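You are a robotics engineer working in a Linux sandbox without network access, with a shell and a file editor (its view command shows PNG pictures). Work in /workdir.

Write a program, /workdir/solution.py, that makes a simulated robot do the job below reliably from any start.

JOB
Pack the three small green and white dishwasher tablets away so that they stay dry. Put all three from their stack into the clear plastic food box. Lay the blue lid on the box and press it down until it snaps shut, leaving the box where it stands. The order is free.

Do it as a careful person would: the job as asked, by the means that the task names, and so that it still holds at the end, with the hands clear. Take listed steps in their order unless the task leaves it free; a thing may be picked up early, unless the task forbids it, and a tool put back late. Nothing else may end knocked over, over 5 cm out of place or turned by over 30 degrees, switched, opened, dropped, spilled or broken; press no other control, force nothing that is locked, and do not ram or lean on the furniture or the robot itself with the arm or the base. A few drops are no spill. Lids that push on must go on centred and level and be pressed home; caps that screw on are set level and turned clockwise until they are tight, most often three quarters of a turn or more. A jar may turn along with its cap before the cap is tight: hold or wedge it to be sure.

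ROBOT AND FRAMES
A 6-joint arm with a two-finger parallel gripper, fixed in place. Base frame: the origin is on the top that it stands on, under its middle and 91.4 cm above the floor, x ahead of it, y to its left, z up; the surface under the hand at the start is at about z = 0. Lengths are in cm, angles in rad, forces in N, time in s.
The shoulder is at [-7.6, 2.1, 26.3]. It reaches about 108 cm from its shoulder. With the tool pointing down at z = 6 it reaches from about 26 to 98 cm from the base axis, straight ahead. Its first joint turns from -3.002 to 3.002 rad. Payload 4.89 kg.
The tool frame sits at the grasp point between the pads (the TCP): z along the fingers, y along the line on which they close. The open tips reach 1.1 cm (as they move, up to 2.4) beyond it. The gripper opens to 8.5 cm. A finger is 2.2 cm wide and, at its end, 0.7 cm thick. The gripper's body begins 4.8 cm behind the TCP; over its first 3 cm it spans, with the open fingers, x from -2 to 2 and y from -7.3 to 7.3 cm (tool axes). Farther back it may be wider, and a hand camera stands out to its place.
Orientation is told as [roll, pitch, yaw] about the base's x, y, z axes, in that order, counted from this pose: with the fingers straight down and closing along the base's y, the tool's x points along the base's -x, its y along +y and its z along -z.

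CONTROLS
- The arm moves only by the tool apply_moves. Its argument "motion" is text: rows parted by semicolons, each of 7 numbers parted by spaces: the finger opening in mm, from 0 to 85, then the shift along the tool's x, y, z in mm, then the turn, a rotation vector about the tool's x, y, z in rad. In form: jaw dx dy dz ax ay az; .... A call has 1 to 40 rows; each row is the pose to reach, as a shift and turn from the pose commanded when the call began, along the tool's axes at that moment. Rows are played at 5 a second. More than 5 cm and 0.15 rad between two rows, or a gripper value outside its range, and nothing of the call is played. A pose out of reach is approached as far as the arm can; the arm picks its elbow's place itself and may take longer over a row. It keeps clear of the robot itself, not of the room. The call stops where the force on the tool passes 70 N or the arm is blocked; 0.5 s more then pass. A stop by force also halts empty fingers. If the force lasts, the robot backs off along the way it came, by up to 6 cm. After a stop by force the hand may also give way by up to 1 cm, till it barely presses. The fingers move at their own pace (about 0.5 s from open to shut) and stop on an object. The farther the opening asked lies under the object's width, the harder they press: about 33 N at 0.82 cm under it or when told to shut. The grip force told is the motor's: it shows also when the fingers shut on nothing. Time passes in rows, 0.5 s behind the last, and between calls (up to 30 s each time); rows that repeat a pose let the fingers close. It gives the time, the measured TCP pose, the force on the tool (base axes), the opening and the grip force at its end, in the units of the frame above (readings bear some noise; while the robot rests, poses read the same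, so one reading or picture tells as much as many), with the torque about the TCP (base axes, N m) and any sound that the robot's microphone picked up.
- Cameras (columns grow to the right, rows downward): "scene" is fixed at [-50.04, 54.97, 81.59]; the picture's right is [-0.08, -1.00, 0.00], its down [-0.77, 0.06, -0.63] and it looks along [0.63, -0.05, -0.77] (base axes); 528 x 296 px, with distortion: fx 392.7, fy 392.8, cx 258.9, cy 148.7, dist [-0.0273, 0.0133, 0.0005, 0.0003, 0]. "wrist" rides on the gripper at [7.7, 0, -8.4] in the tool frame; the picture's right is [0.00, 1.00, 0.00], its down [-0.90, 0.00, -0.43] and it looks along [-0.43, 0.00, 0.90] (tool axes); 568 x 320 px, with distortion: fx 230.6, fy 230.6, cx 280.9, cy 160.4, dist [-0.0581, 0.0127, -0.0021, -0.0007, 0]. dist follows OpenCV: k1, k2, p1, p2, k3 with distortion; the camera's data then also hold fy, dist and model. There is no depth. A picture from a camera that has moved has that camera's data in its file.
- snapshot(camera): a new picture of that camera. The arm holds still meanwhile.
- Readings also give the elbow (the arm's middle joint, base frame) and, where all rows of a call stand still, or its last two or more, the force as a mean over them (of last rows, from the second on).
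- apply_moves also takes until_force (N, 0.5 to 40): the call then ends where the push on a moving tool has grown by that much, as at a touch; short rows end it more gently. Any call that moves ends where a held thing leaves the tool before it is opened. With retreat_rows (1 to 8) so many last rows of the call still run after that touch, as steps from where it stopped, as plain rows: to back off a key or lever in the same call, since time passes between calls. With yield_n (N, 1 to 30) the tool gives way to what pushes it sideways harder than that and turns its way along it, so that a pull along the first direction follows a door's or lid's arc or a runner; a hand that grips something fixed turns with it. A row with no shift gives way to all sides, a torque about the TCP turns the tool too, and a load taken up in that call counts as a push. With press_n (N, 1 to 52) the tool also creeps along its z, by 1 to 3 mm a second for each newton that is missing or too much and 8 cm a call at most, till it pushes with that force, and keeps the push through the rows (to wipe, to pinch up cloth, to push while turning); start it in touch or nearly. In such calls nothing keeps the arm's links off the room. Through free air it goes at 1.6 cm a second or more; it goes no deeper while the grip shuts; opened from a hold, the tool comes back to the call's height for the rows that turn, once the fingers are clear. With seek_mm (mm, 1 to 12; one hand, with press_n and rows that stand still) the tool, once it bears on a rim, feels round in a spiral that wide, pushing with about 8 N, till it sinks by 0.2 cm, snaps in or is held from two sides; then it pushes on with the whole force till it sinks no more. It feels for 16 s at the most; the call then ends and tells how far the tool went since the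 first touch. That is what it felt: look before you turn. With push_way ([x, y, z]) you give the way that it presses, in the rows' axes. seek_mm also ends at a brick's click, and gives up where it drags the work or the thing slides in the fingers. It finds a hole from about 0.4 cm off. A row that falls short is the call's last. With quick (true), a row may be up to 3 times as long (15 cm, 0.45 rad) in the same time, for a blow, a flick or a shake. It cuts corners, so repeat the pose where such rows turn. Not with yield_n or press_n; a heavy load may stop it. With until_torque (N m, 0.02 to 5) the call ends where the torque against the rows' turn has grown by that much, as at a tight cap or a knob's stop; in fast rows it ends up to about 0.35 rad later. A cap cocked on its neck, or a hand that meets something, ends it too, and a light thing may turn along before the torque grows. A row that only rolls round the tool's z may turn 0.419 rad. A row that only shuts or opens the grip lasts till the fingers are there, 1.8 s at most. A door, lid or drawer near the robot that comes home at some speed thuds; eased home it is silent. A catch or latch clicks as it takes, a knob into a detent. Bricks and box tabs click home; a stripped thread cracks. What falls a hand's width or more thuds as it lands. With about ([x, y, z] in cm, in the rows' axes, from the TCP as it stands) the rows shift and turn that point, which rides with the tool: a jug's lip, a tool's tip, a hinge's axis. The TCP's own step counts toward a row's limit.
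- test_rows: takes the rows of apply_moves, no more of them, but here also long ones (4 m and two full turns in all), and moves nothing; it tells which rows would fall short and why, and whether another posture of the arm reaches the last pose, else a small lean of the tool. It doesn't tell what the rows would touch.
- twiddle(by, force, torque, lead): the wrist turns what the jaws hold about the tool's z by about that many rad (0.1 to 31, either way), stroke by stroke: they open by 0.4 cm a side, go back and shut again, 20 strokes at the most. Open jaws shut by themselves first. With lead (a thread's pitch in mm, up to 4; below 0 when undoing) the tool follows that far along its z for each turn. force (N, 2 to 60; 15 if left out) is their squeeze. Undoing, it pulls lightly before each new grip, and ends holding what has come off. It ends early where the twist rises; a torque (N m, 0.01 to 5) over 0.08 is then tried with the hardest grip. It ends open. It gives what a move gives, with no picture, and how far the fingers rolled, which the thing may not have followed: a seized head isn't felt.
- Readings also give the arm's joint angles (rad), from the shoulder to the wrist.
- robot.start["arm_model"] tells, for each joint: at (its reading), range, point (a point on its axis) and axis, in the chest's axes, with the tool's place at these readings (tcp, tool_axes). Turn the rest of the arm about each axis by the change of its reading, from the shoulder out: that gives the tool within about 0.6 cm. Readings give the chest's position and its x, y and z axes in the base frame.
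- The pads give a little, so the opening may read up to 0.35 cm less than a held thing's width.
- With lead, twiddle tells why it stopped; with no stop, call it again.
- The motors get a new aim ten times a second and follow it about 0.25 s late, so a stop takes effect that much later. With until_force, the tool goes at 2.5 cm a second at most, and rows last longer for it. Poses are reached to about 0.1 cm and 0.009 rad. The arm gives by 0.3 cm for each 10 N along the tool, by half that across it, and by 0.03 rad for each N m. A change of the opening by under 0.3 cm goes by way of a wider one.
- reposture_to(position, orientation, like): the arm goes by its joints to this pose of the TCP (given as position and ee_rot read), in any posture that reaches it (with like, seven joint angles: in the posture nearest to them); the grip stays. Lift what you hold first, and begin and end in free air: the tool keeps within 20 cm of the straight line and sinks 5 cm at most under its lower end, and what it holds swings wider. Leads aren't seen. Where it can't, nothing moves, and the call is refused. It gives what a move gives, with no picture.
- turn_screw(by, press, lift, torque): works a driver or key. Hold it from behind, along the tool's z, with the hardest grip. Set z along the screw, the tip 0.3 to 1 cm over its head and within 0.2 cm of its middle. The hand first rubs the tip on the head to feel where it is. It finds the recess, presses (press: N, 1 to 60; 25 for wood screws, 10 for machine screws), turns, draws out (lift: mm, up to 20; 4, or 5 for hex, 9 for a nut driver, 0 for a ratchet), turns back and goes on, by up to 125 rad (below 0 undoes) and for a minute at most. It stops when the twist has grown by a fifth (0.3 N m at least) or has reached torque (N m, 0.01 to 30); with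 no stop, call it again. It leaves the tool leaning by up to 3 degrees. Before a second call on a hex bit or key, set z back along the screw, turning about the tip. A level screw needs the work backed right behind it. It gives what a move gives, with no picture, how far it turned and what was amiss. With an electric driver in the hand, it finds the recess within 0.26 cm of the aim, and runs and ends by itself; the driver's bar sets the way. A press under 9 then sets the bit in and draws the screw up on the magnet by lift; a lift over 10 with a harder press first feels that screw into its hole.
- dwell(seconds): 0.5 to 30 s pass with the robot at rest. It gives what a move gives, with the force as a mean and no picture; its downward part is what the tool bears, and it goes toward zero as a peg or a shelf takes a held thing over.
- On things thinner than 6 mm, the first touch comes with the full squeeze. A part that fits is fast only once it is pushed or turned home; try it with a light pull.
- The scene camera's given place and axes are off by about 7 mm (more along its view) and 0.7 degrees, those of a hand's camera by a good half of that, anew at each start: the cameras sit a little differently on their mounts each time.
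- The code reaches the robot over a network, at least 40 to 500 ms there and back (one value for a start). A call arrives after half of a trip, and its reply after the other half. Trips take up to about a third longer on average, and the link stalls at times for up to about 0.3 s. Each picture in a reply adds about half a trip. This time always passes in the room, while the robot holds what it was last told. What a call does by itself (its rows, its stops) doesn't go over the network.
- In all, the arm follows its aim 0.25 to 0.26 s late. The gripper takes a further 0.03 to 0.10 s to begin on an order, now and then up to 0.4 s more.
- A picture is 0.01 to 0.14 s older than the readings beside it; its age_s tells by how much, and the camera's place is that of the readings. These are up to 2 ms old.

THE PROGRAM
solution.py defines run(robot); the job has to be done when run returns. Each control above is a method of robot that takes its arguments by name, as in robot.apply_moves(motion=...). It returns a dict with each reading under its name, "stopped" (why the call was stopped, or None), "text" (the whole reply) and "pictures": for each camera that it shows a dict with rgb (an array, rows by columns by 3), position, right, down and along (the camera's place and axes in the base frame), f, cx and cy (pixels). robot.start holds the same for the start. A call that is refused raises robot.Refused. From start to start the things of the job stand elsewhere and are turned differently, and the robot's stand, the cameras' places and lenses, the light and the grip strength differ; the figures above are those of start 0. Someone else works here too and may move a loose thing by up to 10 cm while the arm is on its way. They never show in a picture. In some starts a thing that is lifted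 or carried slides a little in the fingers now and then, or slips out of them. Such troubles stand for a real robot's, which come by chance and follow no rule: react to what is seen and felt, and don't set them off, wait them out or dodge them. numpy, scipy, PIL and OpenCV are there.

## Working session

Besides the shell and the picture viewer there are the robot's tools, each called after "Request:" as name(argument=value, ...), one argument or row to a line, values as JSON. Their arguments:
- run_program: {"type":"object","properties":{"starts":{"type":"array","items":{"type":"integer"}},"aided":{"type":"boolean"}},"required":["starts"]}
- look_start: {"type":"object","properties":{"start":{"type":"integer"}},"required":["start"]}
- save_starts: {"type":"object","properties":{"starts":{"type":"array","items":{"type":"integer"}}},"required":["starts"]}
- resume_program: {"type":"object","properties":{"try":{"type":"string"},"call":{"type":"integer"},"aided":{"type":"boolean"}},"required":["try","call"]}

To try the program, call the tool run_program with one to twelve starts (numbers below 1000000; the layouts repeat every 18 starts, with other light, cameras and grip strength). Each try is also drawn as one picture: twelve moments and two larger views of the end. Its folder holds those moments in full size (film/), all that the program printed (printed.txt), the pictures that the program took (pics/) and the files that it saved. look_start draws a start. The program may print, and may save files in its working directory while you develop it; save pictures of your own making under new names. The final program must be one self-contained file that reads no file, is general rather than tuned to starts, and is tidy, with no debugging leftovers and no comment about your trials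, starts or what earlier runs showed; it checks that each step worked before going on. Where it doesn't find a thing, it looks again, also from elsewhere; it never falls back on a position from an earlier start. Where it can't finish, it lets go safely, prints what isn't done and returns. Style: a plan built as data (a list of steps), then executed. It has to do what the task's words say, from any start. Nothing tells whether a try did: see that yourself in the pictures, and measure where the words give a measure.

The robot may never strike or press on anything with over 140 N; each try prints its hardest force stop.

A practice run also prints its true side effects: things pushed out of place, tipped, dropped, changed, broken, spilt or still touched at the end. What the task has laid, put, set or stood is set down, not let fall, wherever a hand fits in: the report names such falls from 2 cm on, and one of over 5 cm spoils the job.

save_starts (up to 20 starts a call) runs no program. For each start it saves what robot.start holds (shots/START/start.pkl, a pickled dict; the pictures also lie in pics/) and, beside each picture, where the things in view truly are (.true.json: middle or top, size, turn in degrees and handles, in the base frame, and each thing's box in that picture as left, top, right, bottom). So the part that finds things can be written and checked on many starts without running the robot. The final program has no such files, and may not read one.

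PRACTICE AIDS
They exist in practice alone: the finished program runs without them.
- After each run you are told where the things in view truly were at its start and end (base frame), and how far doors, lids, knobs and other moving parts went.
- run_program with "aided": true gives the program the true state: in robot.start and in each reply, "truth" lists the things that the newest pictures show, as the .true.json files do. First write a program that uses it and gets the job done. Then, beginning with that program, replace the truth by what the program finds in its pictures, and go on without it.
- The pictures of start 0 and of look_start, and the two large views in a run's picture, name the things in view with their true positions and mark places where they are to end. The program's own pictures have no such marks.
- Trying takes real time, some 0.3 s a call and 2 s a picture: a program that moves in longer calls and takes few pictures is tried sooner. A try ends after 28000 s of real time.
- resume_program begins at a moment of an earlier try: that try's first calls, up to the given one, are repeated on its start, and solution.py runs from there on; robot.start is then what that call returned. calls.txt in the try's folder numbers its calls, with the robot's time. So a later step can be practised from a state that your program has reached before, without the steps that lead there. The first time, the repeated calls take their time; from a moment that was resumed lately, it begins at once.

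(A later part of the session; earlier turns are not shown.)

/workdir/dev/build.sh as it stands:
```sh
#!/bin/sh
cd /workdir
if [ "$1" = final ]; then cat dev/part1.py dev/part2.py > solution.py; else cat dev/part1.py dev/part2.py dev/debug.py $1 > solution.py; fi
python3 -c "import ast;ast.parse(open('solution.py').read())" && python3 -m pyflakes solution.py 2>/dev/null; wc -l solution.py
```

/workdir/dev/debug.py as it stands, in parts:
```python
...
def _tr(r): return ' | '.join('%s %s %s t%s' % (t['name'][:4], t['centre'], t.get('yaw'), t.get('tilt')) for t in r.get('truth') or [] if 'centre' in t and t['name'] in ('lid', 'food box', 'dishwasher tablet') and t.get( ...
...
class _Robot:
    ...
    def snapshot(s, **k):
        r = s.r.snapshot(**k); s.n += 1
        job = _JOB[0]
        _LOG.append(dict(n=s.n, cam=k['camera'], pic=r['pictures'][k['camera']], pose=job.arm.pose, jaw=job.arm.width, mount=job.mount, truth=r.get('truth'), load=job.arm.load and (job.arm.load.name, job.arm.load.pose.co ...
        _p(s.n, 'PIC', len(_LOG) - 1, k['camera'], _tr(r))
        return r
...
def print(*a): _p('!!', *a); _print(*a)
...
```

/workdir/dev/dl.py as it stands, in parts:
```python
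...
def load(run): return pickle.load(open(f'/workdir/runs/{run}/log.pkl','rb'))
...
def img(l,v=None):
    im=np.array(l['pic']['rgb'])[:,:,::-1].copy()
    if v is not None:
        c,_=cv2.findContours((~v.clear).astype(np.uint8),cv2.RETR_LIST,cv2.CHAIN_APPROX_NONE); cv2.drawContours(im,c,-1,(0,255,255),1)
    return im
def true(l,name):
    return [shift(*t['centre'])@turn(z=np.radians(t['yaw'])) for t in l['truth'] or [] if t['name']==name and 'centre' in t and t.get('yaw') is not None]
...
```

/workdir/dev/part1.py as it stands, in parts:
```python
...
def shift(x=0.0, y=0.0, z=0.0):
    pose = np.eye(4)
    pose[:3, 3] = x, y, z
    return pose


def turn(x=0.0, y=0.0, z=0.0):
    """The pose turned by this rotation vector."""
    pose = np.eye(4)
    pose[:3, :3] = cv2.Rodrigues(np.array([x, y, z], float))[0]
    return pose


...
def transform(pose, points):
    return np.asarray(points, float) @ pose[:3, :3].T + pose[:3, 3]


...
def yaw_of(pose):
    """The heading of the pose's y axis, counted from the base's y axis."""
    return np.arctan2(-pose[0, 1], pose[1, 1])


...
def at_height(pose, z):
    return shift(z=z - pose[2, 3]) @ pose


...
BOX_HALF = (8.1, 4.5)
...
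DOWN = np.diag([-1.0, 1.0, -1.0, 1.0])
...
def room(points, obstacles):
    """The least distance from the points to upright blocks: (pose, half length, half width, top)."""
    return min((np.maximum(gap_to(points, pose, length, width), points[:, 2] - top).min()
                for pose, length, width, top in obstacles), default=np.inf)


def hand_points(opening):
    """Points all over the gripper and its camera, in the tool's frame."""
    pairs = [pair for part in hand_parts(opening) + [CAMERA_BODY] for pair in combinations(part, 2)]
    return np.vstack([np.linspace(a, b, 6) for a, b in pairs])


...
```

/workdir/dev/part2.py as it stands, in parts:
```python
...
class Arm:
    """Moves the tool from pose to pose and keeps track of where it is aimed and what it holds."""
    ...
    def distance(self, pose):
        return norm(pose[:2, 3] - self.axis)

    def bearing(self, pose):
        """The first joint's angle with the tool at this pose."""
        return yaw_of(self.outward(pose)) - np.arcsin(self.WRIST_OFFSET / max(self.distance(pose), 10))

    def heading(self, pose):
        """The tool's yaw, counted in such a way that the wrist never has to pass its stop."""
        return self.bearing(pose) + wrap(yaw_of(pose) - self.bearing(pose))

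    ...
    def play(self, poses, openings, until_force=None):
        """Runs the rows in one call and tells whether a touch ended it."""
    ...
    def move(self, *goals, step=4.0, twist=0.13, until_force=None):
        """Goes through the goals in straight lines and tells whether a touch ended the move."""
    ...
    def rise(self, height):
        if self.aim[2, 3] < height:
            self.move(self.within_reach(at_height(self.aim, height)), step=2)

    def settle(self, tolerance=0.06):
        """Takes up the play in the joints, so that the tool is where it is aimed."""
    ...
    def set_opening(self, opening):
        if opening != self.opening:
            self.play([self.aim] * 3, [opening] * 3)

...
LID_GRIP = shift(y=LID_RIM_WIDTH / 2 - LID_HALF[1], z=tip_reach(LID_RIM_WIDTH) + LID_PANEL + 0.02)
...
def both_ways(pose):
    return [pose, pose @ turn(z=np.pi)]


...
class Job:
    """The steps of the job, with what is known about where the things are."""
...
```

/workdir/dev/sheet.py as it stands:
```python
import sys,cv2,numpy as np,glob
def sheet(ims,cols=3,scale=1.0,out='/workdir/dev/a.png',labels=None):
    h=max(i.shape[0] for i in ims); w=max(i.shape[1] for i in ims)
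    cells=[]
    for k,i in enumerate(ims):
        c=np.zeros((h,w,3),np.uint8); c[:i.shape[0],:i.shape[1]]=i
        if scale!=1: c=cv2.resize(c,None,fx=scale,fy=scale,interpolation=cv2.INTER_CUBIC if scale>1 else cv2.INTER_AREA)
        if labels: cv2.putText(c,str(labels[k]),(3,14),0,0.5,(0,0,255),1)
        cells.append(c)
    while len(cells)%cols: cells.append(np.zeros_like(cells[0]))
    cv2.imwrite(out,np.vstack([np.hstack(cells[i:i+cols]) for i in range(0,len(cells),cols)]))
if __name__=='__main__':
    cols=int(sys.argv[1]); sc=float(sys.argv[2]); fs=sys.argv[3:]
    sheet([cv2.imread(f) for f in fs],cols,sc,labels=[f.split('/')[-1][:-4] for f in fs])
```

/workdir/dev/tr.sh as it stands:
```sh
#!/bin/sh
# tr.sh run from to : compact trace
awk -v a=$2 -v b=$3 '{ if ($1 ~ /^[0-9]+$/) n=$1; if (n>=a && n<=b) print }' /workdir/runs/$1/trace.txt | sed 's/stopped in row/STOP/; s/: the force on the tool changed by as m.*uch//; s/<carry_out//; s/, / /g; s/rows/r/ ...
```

```bash
cd /workdir; dev/tr.sh 017_start4 138 400 200 | grep -v "see_box\|settle" | sed 's/dish \[[^]]*\] [-0-9.]* t[0-9]* | //g' | head -90
```

```text
138 t436 _exp<run<<module> 7 r  [3.88 71.53 2.43] [-0.004 0.003 1.548] [0.5 0.2 0.1] 5.01 4.3  
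139 t438 grasp<_exp<run 4 r  [3.9 71.53 2.44] [-0.004 0.003 1.548] [0.6 0.1 0.2] 5.01 19.7  
140 PIC 23 wrist food [2.3 62.2 3.0] -30.0 t0 | lid [4.1 80.7 1.8] -91.0 t0
141 t440 move<_exp<run 9 r  [3.87 71.58 10.44] [-0.004 0.003 1.548] [0.1 -0.3 -0.6] 5.01 20.4  
142 t444 move<_exp<run 13 r  [3.84 71.58 10.53] [-0.004 0.003 1.548] [0.1 0.6 -0.4] 5.01 20.4  
143 t447 move<_exp<run 13 r  [3.91 71.54 10.39] [-0.004 0.003 1.548] [-0.4 -0.6 0.0] 5.01 19.9  
144 PIC 24 wrist food [2.3 62.2 3.0] -30.0 t0 | lid [4.2 80.7 9.8] -91.0 t0
145 t448 move<travel<put_back 2 r  [3.95 71.07 11.41] [-0.004 0.003 1.548] [-0.1 -0.6 -0.4] 5.01 19.8  
146 t452 move<put_back<_exp 21 r 2 [3.95 71.05 3.4] [-0.004 0.003 1.548] [-0.3 -0.1 -0.3] 5.01 19.8  
147 t455 move<put_back<_exp 13 r 1.5 [3.96 71.04 2.41] [-0.004 0.003 1.548] [-0.3 -0.2 0.9] 5.01 20.1 STOP 12  
148 t460 release<put_back<_exp 16 r  [3.96 71.03 2.39] [-0.004 0.003 1.548] [-0.4 0.0 -1.2] 5.57 0.1  
149 t462 move<put_back<_exp 6 r  [3.94 71.04 8.45] [-0.004 0.003 1.548] [0.2 -0.5 -0.4] 5.57 0.1  
RES 6 [9.5 0.02 -0.59 0.0 0.0 -3.14] m0.0 s0.0 dz-0.59 t0 w5.01
150 t465 move<travel<locate 14 r  [5.76 80.71 15.05] [-0.005 0.0 0.024] [0.4 -0.8 0.0] 5.57 0.1  
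151 PIC 25 wrist food [2.3 62.2 3.0] -30.0 t0 | lid [4.2 80.2 1.8] -91.0 t0
     see_lid (4.20 80.20 1.90 y88.3 t0.0)
152 t466 set_opening<_exp<run 3 r  [5.76 80.7 15.05] [-0.005 0.0 0.026] [-0.4 0.8 -0.4] 5.85 0.0  
153 t470 move<travel<_exp 14 r  [3.83 70.02 10.07] [0.0 0.0 1.543] [0.1 -0.4 1.2] 5.85 0.0  
154 t474 move<_exp<run 19 r 3 [3.99 69.89 4.0] [0.0 0.0 1.541] [0.4 -0.1 -0.2] 5.85 0.0 STOP 17  
!! touch
155 t478 move<_exp<run 17 r  [3.78 70.99 2.56] [-0.001 0.001 1.543] [0.2 -0.2 0.0] 5.85 0.1  
156 t480 _exp<run<<module> 7 r  [3.78 71.25 2.57] [-0.002 0.0 1.542] [-1.0 -0.9 -0.3] 5.0 3.7  
157 t481 grasp<_exp<run 4 r  [3.79 71.19 2.55] [-0.002 0.0 1.542] [1.2 0.4 0.5] 5.0 19.8  
158 PIC 26 wrist food [2.3 62.2 3.0] -30.0 t0 | lid [4.1 80.3 1.9] -92.0 t0
159 t483 move<_exp<run 9 r  [3.79 71.24 9.15] [-0.002 -0.002 1.543] [0.7 -0.3 1.0] 0.0 16.8 STOP 8: the held thing left the tool; the commande 
160 t485 move<rise<_exp 4 r  [3.79 71.15 13.92] [-0.002 -0.002 1.543] [0.2 0.5 0.4] 0.0 17.7  
RES 7 the lid is no longer in the fingers
161 t488 move<travel<locate 13 r  [5.84 80.12 14.91] [-0.004 0.002 0.023] [-0.4 -0.9 -0.7] 0.0 16.9  
162 PIC 27 wrist food [2.3 62.2 3.0] -30.0 t0 | lid [4.1 80.8 1.8] -92.0 t0
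     see_lid (4.09 80.79 1.90 y87.6 t0.0)
163 t490 set_opening<_exp<run 3 r  [5.84 80.12 14.93] [-0.004 0.002 0.023] [0.2 0.2 0.1] 5.88 0.0  
164 t493 move<travel<_exp 14 r  [3.52 70.62 9.94] [0.0 -0.003 1.529] [-0.1 -1.0 -0.7] 5.88 0.0  
165 t497 move<_exp<run 19 r 3 [3.54 70.53 2.4] [0.0 -0.003 1.527] [-0.2 0.5 -0.2] 5.88 0.0  
167 t501 move<_exp<run 10 r  [3.69 71.54 2.5] [0.0 -0.003 1.527] [0.7 -0.4 0.1] 5.88 0.1  
168 t503 _exp<run<<module> 7 r  [3.76 71.72 2.52] [0.0 -0.003 1.527] [-0.4 -0.5 0.8] 5.01 5.1  
169 t504 grasp<_exp<run 4 r  [3.74 71.73 2.55] [0.004 -0.002 1.527] [0.2 -0.4 0.3] 5.01 20.1  
170 PIC 28 wrist food [2.3 62.2 3.0] -30.0 t0 | lid [4.1 80.9 1.9] -92.0 t0
171 t507 move<_exp<run 9 r  [3.75 71.79 10.54] [0.004 0.0 1.527] [-0.5 -0.3 0.0] 5.01 20.4  
172 t510 move<_exp<run 13 r  [3.68 71.79 10.44] [0.004 0.0 1.527] [0.5 0.1 -0.6] 5.01 19.8  
173 t513 move<_exp<run 13 r  [3.76 71.79 10.52] [0.004 0.0 1.527] [-0.7 -0.9 -0.3] 5.01 19.9  
174 PIC 29 wrist food [2.3 62.2 3.0] -30.0 t0 | lid [4.1 81.0 9.1] -92.0 t5
175 t514 move<travel<put_back 2 r  [3.79 71.27 11.56] [0.004 0.0 1.527] [-0.2 0.2 -0.1] 5.01 20.2  
176 t519 move<put_back<_exp 20 r 2 [3.69 71.26 3.66] [0.003 -0.007 1.529] [-0.5 0.1 0.4] 5.01 19.7  
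177 t522 move<put_back<_exp 13 r 1.5 [3.8 71.21 2.55] [0.004 -0.005 1.527] [0.0 0.8 -0.3] 5.01 20.4 STOP 12  
178 t526 release<put_back<_exp 16 r  [3.81 71.22 2.53] [0.009 -0.002 1.527] [-0.4 0.1 -0.2] 5.54 0.0  
179 t527 move<put_back<_exp 6 r  [3.8 71.21 8.64] [0.009 -0.002 1.527] [-0.1 0.1 0.5] 5.54 0.1  
RES 8 [9.49 -0.02 -0.6 0.0 -0.01 -3.14] m0.0 s0.0 dz-1.42 t5 w5.01
180 t531 move<travel<locate 14 r  [5.72 80.96 14.97] [-0.009 0.003 0.026] [0.3 -0.1 0.4] 5.54 0.1  
181 PIC 30 wrist food [2.3 62.2 3.0] -30.0 t0 | lid [4.2 80.3 1.8] -92.0 t0
     see_lid (4.19 80.32 1.90 y87.6 t0.0)
182 t532 set_opening<_exp<run 3 r  [5.72 80.96 14.98] [-0.002 -0.003 0.028] [-0.1 0.4 0.0] 5.8 0.0  
183 t536 move<travel<_exp 14 r  [3.68 70.18 10.01] [0.001 0.003 1.531] [0.2 -0.4 0.0] 5.8 0.1  
184 t540 move<_exp<run 19 r 3 [3.66 70.13 2.57] [0.001 0.005 1.531] [0.7 -0.1 0.3] 5.8 0.2  
187 t544 move<_exp<run 10 r  [3.82 70.99 2.51] [-0.003 0.0 1.526] [-0.4 1.0 0.4] 5.8 0.1  
188 t546 _exp<run<<module> 7 r  [3.84 71.27 2.38] [-0.002 0.0 1.526] [1.3 1.0 -0.1] 5.01 4.8  
189 t548 grasp<_exp<run 4 r  [3.84 71.26 2.39] [-0.002 0.0 1.526] [0.1 0.2 0.6] 5.01 20.5  
190 PIC 31 wrist food [2.3 62.2 3.0] -30.0 t0 | lid [4.2 80.5 1.8] -92.0 t0
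191 t550 move<_exp<run 9 r  [3.89 71.21 10.47] [-0.002 0.002 1.526] [-0.2 -0.2 -0.1] 5.01 19.5  
192 t553 move<_exp<run 13 r  [3.85 71.24 10.52] [0.004 -0.003 1.525] [0.7 0.2 -0.1] 5.01 20.1  
193 t556 move<_exp<run 13 r  [3.8 71.24 10.51] [0.002 -0.003 1.525] [0.0 0.2 -1.3] 5.01 19.7  
194 PIC 32 wrist food [2.3 62.2 3.0] -30.0 t0 | lid [4.1 80.5 10.0] -92.0 t0
195 t557 move<travel<put_back 2 r  [3.81 70.71 11.43] [0.004 -0.002 1.525] [1.0 -1.6 -0.4] 5.01 20.1  
196 t562 move<put_back<_exp 21 r 2 [3.84 70.71 3.3] [0.004 -0.003 1.525] [0.7 -0.5 0.1] 5.01 19.5  
197 t565 move<put_back<_exp 13 r 1.5 [3.87 70.61 2.41] [0.002 -0.003 1.525] [-0.3 1.1 0.6] 5.01 19.7 STOP 11  
198 t569 release<put_back<_exp 16 r  [3.82 70.68 2.38] [0.002 -0.002 1.525] [0.3 -0.1 0.0] 5.52 0.0  
199 t571 move<put_back<_exp 6 r  [3.89 70.6 8.44] [0.002 -0.002 1.525] [-0.1 0.2 0.7] 5.52 0.1  
RES 9 [9.51 0.0 -0.59 0.0 0.0 -3.14] m0.0 s0.0 dz-0.51 t0 w5.01
200 t574 move<travel<locate 14 r  [5.76 80.47 14.97] [0.0 0.0 0.017] [0.1 0.2 -0.3] 5.52 0.0  
201 PIC 33 wrist food [2.3 62.2 3.0] -30.0 t0 | lid [4.1 79.9 1.8] -92.0 t0
     see_lid (4.14 79.89 1.90 y87.7 t0.0)
202 t576 set_opening<_exp<run 3 r  [5.76 80.47 14.94] [0.002 0.0 0.019] [1.0 0.7 0.0] 5.83 0.1  
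203 t579 move<travel<_exp 14 r  [3.57 69.74 10.0] [-0.006 -0.002 1.528] [0.5 -0.3 -0.5] 5.83 0.1  
204 t583 move<_exp<run 19 r 3 [3.64 69.64 4.12] [-0.004 -0.002 1.528] [0.6 0.5 1.4] 5.83 0.2 STOP 17  
!! touch
205 t588 move<_exp<run 18 r  [3.93 71.1 3.35] [0.021 -0.001 1.522] [1.1 5.6 16.2] 6.26 7.1  
206 t589 _exp<run<<module> 7 r  [3.84 70.42 2.0] [-0.014 0.002 1.538] [0.6 0.6 2.2] 5.55 0.5 STOP 2: the force on the tool passed its limit at  
```

```bash
cd /workdir/dev; python3 - <<'E'
from dl import *
L=load('017_start4')
sheet([img(L[i]) for i in (28,29,31,32)],2,labels=[28,29,31,32])
import pickle
s=pickle.load(open('/workdir/shots/4/start.pkl','rb'))
print(s['arm_model']['range'], s['arm_model']['point'][0])
E
```

```text
[[-2.96706, 2.96706], [-1.65806, 1.95477], [0.0, 0.0], [0.03491, 2.86234], [-1.15192, 4.76475], [-2.96706, 2.96706], [-3.05433, 3.05433]] [6.0, 0.0, 0.0]
```

View /workdir/dev/a.png

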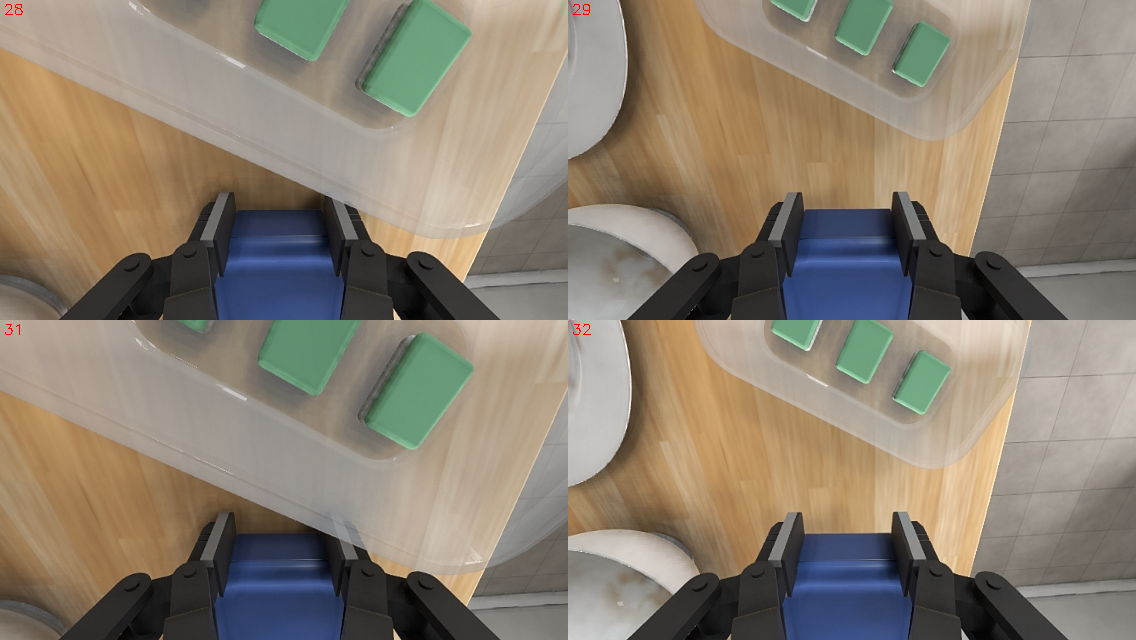

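```bash
cd /workdir/dev; python3 - <<'E'
from dl import *
import pickle,json
for k in range(18):
    s=pickle.load(open(f'/workdir/shots/{k}/start.pkl','rb'))
    T=json.load(open(f'/workdir/shots/{k}/pics/000_scene.true.json'))
    if isinstance(T,dict): T=[v for v in T.values() if isinstance(v,list)][0]
    T2=json.load(open(f'/workdir/shots/{k}/pics/000_wrist.true.json'))
    if isinstance(T2,dict): T2=[v for v in T2.values() if isinstance(v,list)][0]
    class R: start=s
    a=Arm(R)
    lid=[t for t in T+T2 if t['name']=='lid']; box=[t for t in T+T2 if t['name']=='food box' and 'centre' in t]
    j=s['joint angles']
    out=[k,np.round(a.axis,1),np.round(s['chest position'],1),np.round(s['arm_model']['range'][-1],2),'j1 err %.3f j6 err %.3f'%(a.bearing(a.pose)-j[0], a.bearing(a.pose)-yaw_of(a.pose)-j[-1])]
    if lid:
        P=shift(*lid[0]['centre'])@turn(z=np.radians(lid[0]['yaw']))
        fr=min(both_ways(P),key=lambda q:a.distance(q@shift(x=9)))
        g=fr@shift(x=9.5)@DOWN
        out+=[lid[0]['centre'][:2],lid[0]['yaw'],'j6 %.3f'%(a.bearing(g)-a.heading(g))]
        if box:
            B=shift(*box[0]['centre'])@turn(z=np.radians(box[0]['yaw']))
            out+=[box[0]['centre'][:2],box[0]['yaw'],'gap %.1f'%room(transform(at_height(fr@shift(x=10.2)@DOWN,2.5),hand_points(5.8)),[(B,*BOX_HALF,6.1)])]
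    print(*out)
print(s['arm_model'].keys(), s['arm_model']['at'], s['joint angles'])
E
```

```text
0 [ 6. -0.] [ 0.  -0.  26.3] [-3.05  3.05] j1 err 0.094 j6 err 0.094 [4.0, 83.0] -90.0 j6 3.067 [1.1, 57.0] -61.0 gap 3.8
1 [6. 0.] [-0.   0.  26.3] [-3.05  3.05] j1 err 0.106 j6 err 0.106
2 [6. 0.] [ 0.   0.  26.3] [-3.05  3.05] j1 err 0.096 j6 err 0.096
3 [6. 0.] [-0.   0.  26.3] [-3.05  3.05] j1 err 0.139 j6 err 0.139
4 [6. 0.] [ 0.   0.  26.3] [-3.05  3.05] j1 err 0.134 j6 err 0.134
5 [ 6. -0.] [-0.  -0.  26.3] [-3.05  3.05] j1 err 0.095 j6 err 0.095 [4.0, 83.0] -90.0 j6 3.066 [-0.5, 59.8] -111.0 gap 1.9
6 [6. 0.] [ 0.   0.  26.3] [-3.05  3.05] j1 err 0.126 j6 err 0.128
7 [6. 0.] [ 0.  -0.  26.3] [-3.05  3.05] j1 err 0.094 j6 err 0.094
8 [ 6. -0.] [-0.  -0.  26.3] [-3.05  3.05] j1 err 0.140 j6 err 0.140
9 [6. 0.] [-0.   0.  26.3] [-3.05  3.05] j1 err 0.117 j6 err 0.117
10 [6. 0.] [ 0.  -0.  26.3] [-3.05  3.05] j1 err 0.120 j6 err 0.120
11 [ 6. -0.] [ 0.  -0.  26.3] [-3.05  3.05] j1 err 0.115 j6 err 0.116
12 [ 6. -0.] [-0.  -0.  26.3] [-3.05  3.05] j1 err 0.115 j6 err 0.115
13 [6. 0.] [ 0.   0.  26.3] [-3.05  3.05] j1 err 0.118 j6 err 0.118
14 [ 6. -0.] [ 0.  -0.  26.3] [-3.05  3.05] j1 err 0.119 j6 err 0.119
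15 [6. 0.] [ 0.   0.  26.3] [-3.05  3.05] j1 err 0.124 j6 err 0.122
16 [ 6. -0.] [ 0.  -0.  26.3] [-3.05  3.05] j1 err 0.111 j6 err 0.111
17 [ 6. -0.] [ 0.  -0.  26.3] [-3.05  3.05] j1 err 0.119 j6 err 0.117
dict_keys(['at', 'range', 'point', 'axis', 'slides', 'tcp', 'tool_axes']) [0.67789, 0.02478, 0.0, 1.72945, 1.75423, 1.5708, 0.67701] [0.677, 0.024, 0.0, 1.73, 1.754, 1.571, 0.677]
```

```bash
cd /workdir; for r in 011_start0 012_start1 012_start2 012_start3 012_start5 012_start6; do echo == $r; grep -n "heard\|press_lid" runs/$r/trace.txt | grep -v "PIC\|see_\|travel\|set_open" | sed 's/stopped in row/STOP/; s/: the force on the tool changed by as m.*uch//; s/<carry_out//; s/, / /g; s/rows/r/' | cut -c1-210; done; grep -n "reach\|92" dev/e*.py | head
```

```text
== 011_start0
157:119 t217 move<press_lid 5 r  [1.34 57.57 9.54] [-0.003 -0.003 -2.63] [0.8 -0.3 0.0] 0.01 24.9  
158:120 t222 move<press_lid 35 r 20 [1.45 57.55 8.81] [-0.003 -0.002 -2.63] [-0.2 0.3 3.2] 0.01 22.8 STOP 23  [('heard' 'snap')]
159:121 t223 move<press_lid 3 r  [1.43 57.5 10.37] [-0.003 -0.003 -2.63] [-0.4 0.2 -0.1] 0.01 24.5  
== 012_start1
129:98 t204 move<press_lid 5 r  [-1.2 58.27 9.45] [-0.003 0.0 -2.801] [0.1 0.0 0.0] 0.0 24.0  
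130:99 t209 move<press_lid 35 r 20 [-1.2 58.34 8.79] [-0.003 0.0 -2.801] [0.0 0.5 2.1] 0.0 20.3 STOP 23  [('heard' 'snap')]
131:100 t211 move<press_lid 3 r  [-1.33 58.4 10.34] [0.0 0.009 -2.792] [-0.6 -0.2 -0.3] 0.0 23.6  
== 012_start2
156:118 t194 move<press_lid 5 r  [43.93 54.9 9.45] [-0.002 0.005 1.066] [-0.1 -0.1 0.4] 0.0 20.3  
157:119 t199 move<press_lid 35 r 20 [43.97 54.98 8.79] [-0.002 0.005 1.066] [0.2 -0.3 3.1] 0.0 16.7 STOP 23  [('heard' 'snap')]
158:120 t200 move<press_lid 3 r  [43.73 54.94 10.4] [-0.002 0.003 1.058] [0.8 0.1 0.8] 0.0 20.3  
== 012_start3
150:110 t216 move<press_lid 5 r  [1.75 62.41 9.41] [-0.002 0.0 1.391] [0.1 0.6 -0.2] 0.0 26.5  
151:111 t222 move<press_lid 35 r 20 [1.86 62.46 8.77] [-0.002 0.0 1.389] [0.4 0.4 2.2] 0.0 23.3 STOP 24  [('heard' 'snap')]
152:112 t224 move<press_lid 3 r  [1.75 62.3 10.31] [-0.002 0.0 1.391] [0.3 0.5 -0.1] 0.0 26.7  
== 012_start5
127:96 t167 release<hook_lid_on<lay_lid 6 r  [2.95 57.86 9.01] [-0.004 -0.004 1.208] [-0.1 -0.2 -0.2] 1.64 0.0  [('heard' 'snap')]
133:101 t175 move<press_lid 5 r  [-1.14 59.42 9.49] [0.0 0.0 -0.365] [0.1 0.5 0.3] 0.0 15.9  
134:102 t180 move<press_lid 35 r 20 [-1.03 59.46 8.9] [-0.002 0.0 -0.365] [0.1 0.1 2.7] 0.0 9.9 STOP 22  
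135:103 t181 move<press_lid 3 r  [-1.02 59.36 10.36] [0.0 0.0 -0.365] [0.5 0.4 -0.2] 0.0 16.2  
== 012_start6
139:106 t200 move<press_lid 5 r  [1.88 64.1 9.45] [0.002 -0.002 -0.806] [-0.3 -0.8 0.6] 0.03 24.1  
140:107 t206 move<press_lid 35 r 20 [1.71 64.12 8.78] [0.002 0.0 -0.806] [-0.1 0.0 2.5] 0.03 19.8 STOP 26  [('heard' 'snap')]
141:108 t208 move<press_lid 3 r  [1.83 64.03 10.27] [0.002 -0.002 -0.806] [-0.3 0.2 -1.1] 0.03 24.5  
```

```bash
cd /workdir; dev/tr.sh 012_start5 86 100 200 | sed 's/dish \[[^]]*\] [-0-9.]* t[0-9]* | //g'; cat > dev/x4.py <<'E'


def _exp(robot):
    job = Job(robot); arm = job.arm
    arm.opening = 0.0
    top = arm.aim
    for force in (3, 15, 3, 24, 3, 30, 3, 38, 3, 38, 3):
        arm.move(shift(z=-2.5) @ top, step=0.07, until_force=force)
        print(force, arm.reading['position'][2], arm.reading['wrist_force'][2], arm.reading.get('heard'))
        arm.move(top)
    arm.rise(15)
_run = _exp
E
dev/build.sh dev/x4.py
```

```text
86 t148 settle<hook_lid_on<lay_lid 1 r  [4.8 58.69 12.0] [0.127 0.108 1.22] [0.5 -0.4 -0.1] 1.2 20.1  
87 t149 settle<hook_lid_on<lay_lid 1 r  [4.81 58.7 12.07] [0.134 0.112 1.22] [-0.2 1.1 -0.6] 1.2 20.2  
88 t150 settle<hook_lid_on<lay_lid 1 r  [4.82 58.62 12.04] [0.134 0.112 1.22] [-0.8 0.4 -0.3] 1.2 20.1  
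89 t153 move<follow<<genexpr> 15 r 1.2 [4.9 58.56 10.29] [0.134 0.113 1.22] [-0.4 -0.6 -0.5] 1.2 19.7  
90 t155 move<follow<<genexpr> 5 r 3 [4.6 57.94 10.3] [0.134 0.111 1.219] [0.5 0.4 -0.6] 1.2 20.4  
91 t158 move<follow<<genexpr> 12 r 1.2 [4.26 57.37 9.32] [0.129 -0.007 1.206] [-0.1 0.2 -0.3] 1.2 19.4  
92 t159 move<follow<<genexpr> 5 r 3 [3.56 57.58 9.38] [0.129 -0.007 1.206] [1.2 0.1 -1.7] 1.2 19.4  
93 t162 move<follow<<genexpr> 12 r 1.2 [2.94 57.88 9.34] [-0.004 -0.004 1.208] [0.8 0.4 0.1] 1.2 19.9  
94 t165 move<follow<hook_lid_on 14 r 1.2 [2.95 57.86 9.01] [-0.002 -0.004 1.208] [-0.1 1.0 1.1] 1.2 19.8 STOP 8 a 
95 PIC 20 wrist food [-1.0 59.5 3.0] -111.0 t0 | lid [-1.0 59.5 6.1] -111.0 t0
     measure_held_lid ([0.03 4.332 -2.913 -0.001 0.01 0.001] '(-1.08 59.43 6.09 y69.3 t0.4)')
96 t167 release<hook_lid_on<lay_lid 6 r  [2.95 57.86 9.01] [-0.004 -0.004 1.208] [-0.1 -0.2 -0.2] 1.64 0.0  [('heard' 'snap')]
97 t168 move<hook_lid_on<lay_lid 5 r  [2.89 57.81 14.1] [-0.004 -0.004 1.208] [-0.6 -0.8 -0.6] 1.67 0.0  
98 t172 move<travel<locate 14 r  [0.42 58.82 14.96] [0.0 0.0 -0.367] [0.4 0.7 -0.2] 1.67 0.0  
99 PIC 21 wrist food [-1.0 59.5 3.0] -111.0 t0 | lid [-1.0 59.5 6.1] -111.0 t0
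     see_lid (-1.04 59.43 6.09 y69.1 t0.0)
100 t174 set_opening<press_lid 3 r  [0.43 58.82 14.96] [0.0 0.0 -0.365] [-1.7 0.0 0.1] 0.0 16.2  
1163 solution.py
```

Request:
resume_program(
  try="012_start5",
  call=101,
  aided=true,
)

```text
start 5: the program ran to its end; ended at 234 s after 23 calls; force stops 0; side effects: none; picture: runs/018_start5/film.png
truly, at the start (base frame, cm): dishwasher tablet middle [4.0, 40.0, 4.0], turned -90.0 degrees; food box top [-0.5, 59.8, 0.4], turned -111.0 degrees; dishwasher tablet middle [4.0, 40.0, 2.4], turned -90.0 degrees; dishwasher tablet middle [4.0, 40.0, 0.8], turned -90.0 degrees; food box middle [-0.5, 59.8, 3.0], turned -111.0 degrees; lid middle [4.0, 83.0, 1.8], turned -90.0 degrees; dishwasher program dial middle [-7.2, 64.8, -13.7], turned to 0.0 degrees (shut 0.0, open 240.0); dishwasher power button middle [-6.3, 70.8, -14.3], slid to -0.0 (shut 0.0, open 0.2); cereal bowl middle [25.0, 81.0, 3.4], turned -90.0 degrees
truly, at the end (base frame, cm): dishwasher tablet middle [-2.7, 55.1, 1.2], turned -20.0 degrees; food box middle [-1.0, 59.7, 3.0], turned -111.0 degrees; lid middle [-1.0, 59.7, 6.1], turned -111.0 degrees; dishwasher program dial middle [-7.2, 64.8, -13.7], turned to 0.0 degrees (shut 0.0, open 240.0); dishwasher power button middle [-6.3, 70.8, -14.3], slid to -0.0 (shut 0.0, open 0.2); dinner plate middle [29.5, 58.5, 1.3], turned -90.0 degrees; cereal bowl middle [25.0, 81.0, 3.4], turned -90.0 degrees; teacup middle [31.5, 38.5, 3.1], turned 160.0 degrees; dish brush middle [19.5, 27.0, 2.0], turned -87.0 degrees
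truly, parts that move: dishwasher program dial turns from 0 (shut) to 240 (open) degrees: 0 at the start, 0 to 0 on the way, 0 at the end; dishwasher power button slides from 0 (shut) to 2 (open) mm: -0 at the start, -0 to -0 on the way, -0 at the end; kitchen scale tare button slides from 0 (shut) to 2 (open) mm: -0 at the start, -0 to -0 on the way, -0 at the end; end drawer slides from 0 (shut) to 420 (open) mm: 0 at the start, 0 to 0 on the way, 0 at the end; kettle switch turns from 0 (shut) to 14 (open) degrees: 0 at the start, 0 to 0 on the way, 0 at the end; top drawer slides from 0 (shut) to 420 (open) mm: 0 at the start, 0 to 0 on the way, 0 at the end
3 8.93 1.4 None
15 8.9 3.1 None
3 8.89 -0.1 None
24 8.9 2.8 None
3 8.92 0.7 None
30 8.9 4.5 None
3 8.9 0.1 None
38 8.9 5.0 None
3 8.9 -1.1 None
38 8.91 5.0 None
3 8.91 0.2 None
```

```bash
cd /workdir; cat > dev/x4.py <<'E'


def _exp(robot):
    job = Job(robot); arm = job.arm
    arm.opening = 0.0
    arm.rise(14)
    arm.set_opening(2.6)
    frame = shift(-1.04, 59.5, 6.1) @ turn(z=np.radians(69.1))
    grip = min((f @ h @ DOWN for f in both_ways(frame) for h in both_ways(LID_GRIP)), key=arm.awkwardness)
    arm.move(at_height(grip, 14)); arm.move(shift(z=0.3) @ grip, step=0.4, until_force=3); arm.settle(); arm.move(grip); arm.settle()
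    arm.play([arm.aim] * 4, [0.0] * 4)
    for k in range(3):
        arm.move(shift(z=0.7) @ arm.aim, step=0.2)
        r = robot.snapshot(camera='wrist'); print(arm.width, arm.reading.get('heard'), _tr(r)[-100:])
    arm.move(shift(z=-2.0) @ arm.aim, step=0.2)
    arm.set_opening(2.6); arm.rise(15)
_run = _exp
E
dev/build.sh dev/x4.py
```

```text
1168 solution.py
```

Request:
resume_program(
  try="012_start5",
  call=101,
  aided=true,
)

```text
start 5: the program ran to its end; ended at 203 s after 21 calls; force stops 0; side effects: none; picture: runs/019_start5/film.png
truly, at the start (base frame, cm): dishwasher tablet middle [4.0, 40.0, 4.0], turned -90.0 degrees; food box top [-0.5, 59.8, 0.4], turned -111.0 degrees; dishwasher tablet middle [4.0, 40.0, 2.4], turned -90.0 degrees; dishwasher tablet middle [4.0, 40.0, 0.8], turned -90.0 degrees; food box middle [-0.5, 59.8, 3.0], turned -111.0 degrees; lid middle [4.0, 83.0, 1.8], turned -90.0 degrees; dishwasher program dial middle [-7.2, 64.8, -13.7], turned to 0.0 degrees (shut 0.0, open 240.0); dishwasher power button middle [-6.3, 70.8, -14.3], slid to -0.0 (shut 0.0, open 0.2); cereal bowl middle [25.0, 81.0, 3.4], turned -90.0 degrees
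truly, at the end (base frame, cm): dishwasher tablet middle [-2.9, 54.8, 1.2], turned -21.0 degrees; food box middle [-1.2, 59.4, 3.0], turned -111.0 degrees; lid middle [-1.2, 59.4, 6.1], turned -111.0 degrees; dishwasher program dial middle [-7.2, 64.8, -13.7], turned to 0.0 degrees (shut 0.0, open 240.0); dishwasher power button middle [-6.3, 70.8, -14.3], slid to -0.0 (shut 0.0, open 0.2); dinner plate middle [29.5, 58.5, 1.3], turned -90.0 degrees; cereal bowl middle [25.0, 81.0, 3.4], turned -90.0 degrees
truly, parts that move: dishwasher program dial turns from 0 (shut) to 240 (open) degrees: 0 at the start, 0 to 0 on the way, 0 at the end; dishwasher power button slides from 0 (shut) to 2 (open) mm: -0 at the start, -0 to -0 on the way, -0 at the end
1.2 None dish [-2.8, 54.8, 1.8] -20.0 t0 | food [-1.0, 59.4, 3.6] -111.0 t0 | lid [-1.0, 59.4, 6.7] -111.0 t0
1.2 None dish [-2.9, 54.8, 2.5] -20.0 t0 | food [-1.1, 59.4, 4.3] -111.0 t0 | lid [-1.2, 59.4, 7.3] -111.0 t0
1.2 None dish [-2.8, 54.8, 3.2] -20.0 t0 | food [-1.1, 59.4, 5.1] -111.0 t0 | lid [-1.1, 59.4, 8.1] -111.0 t0
```

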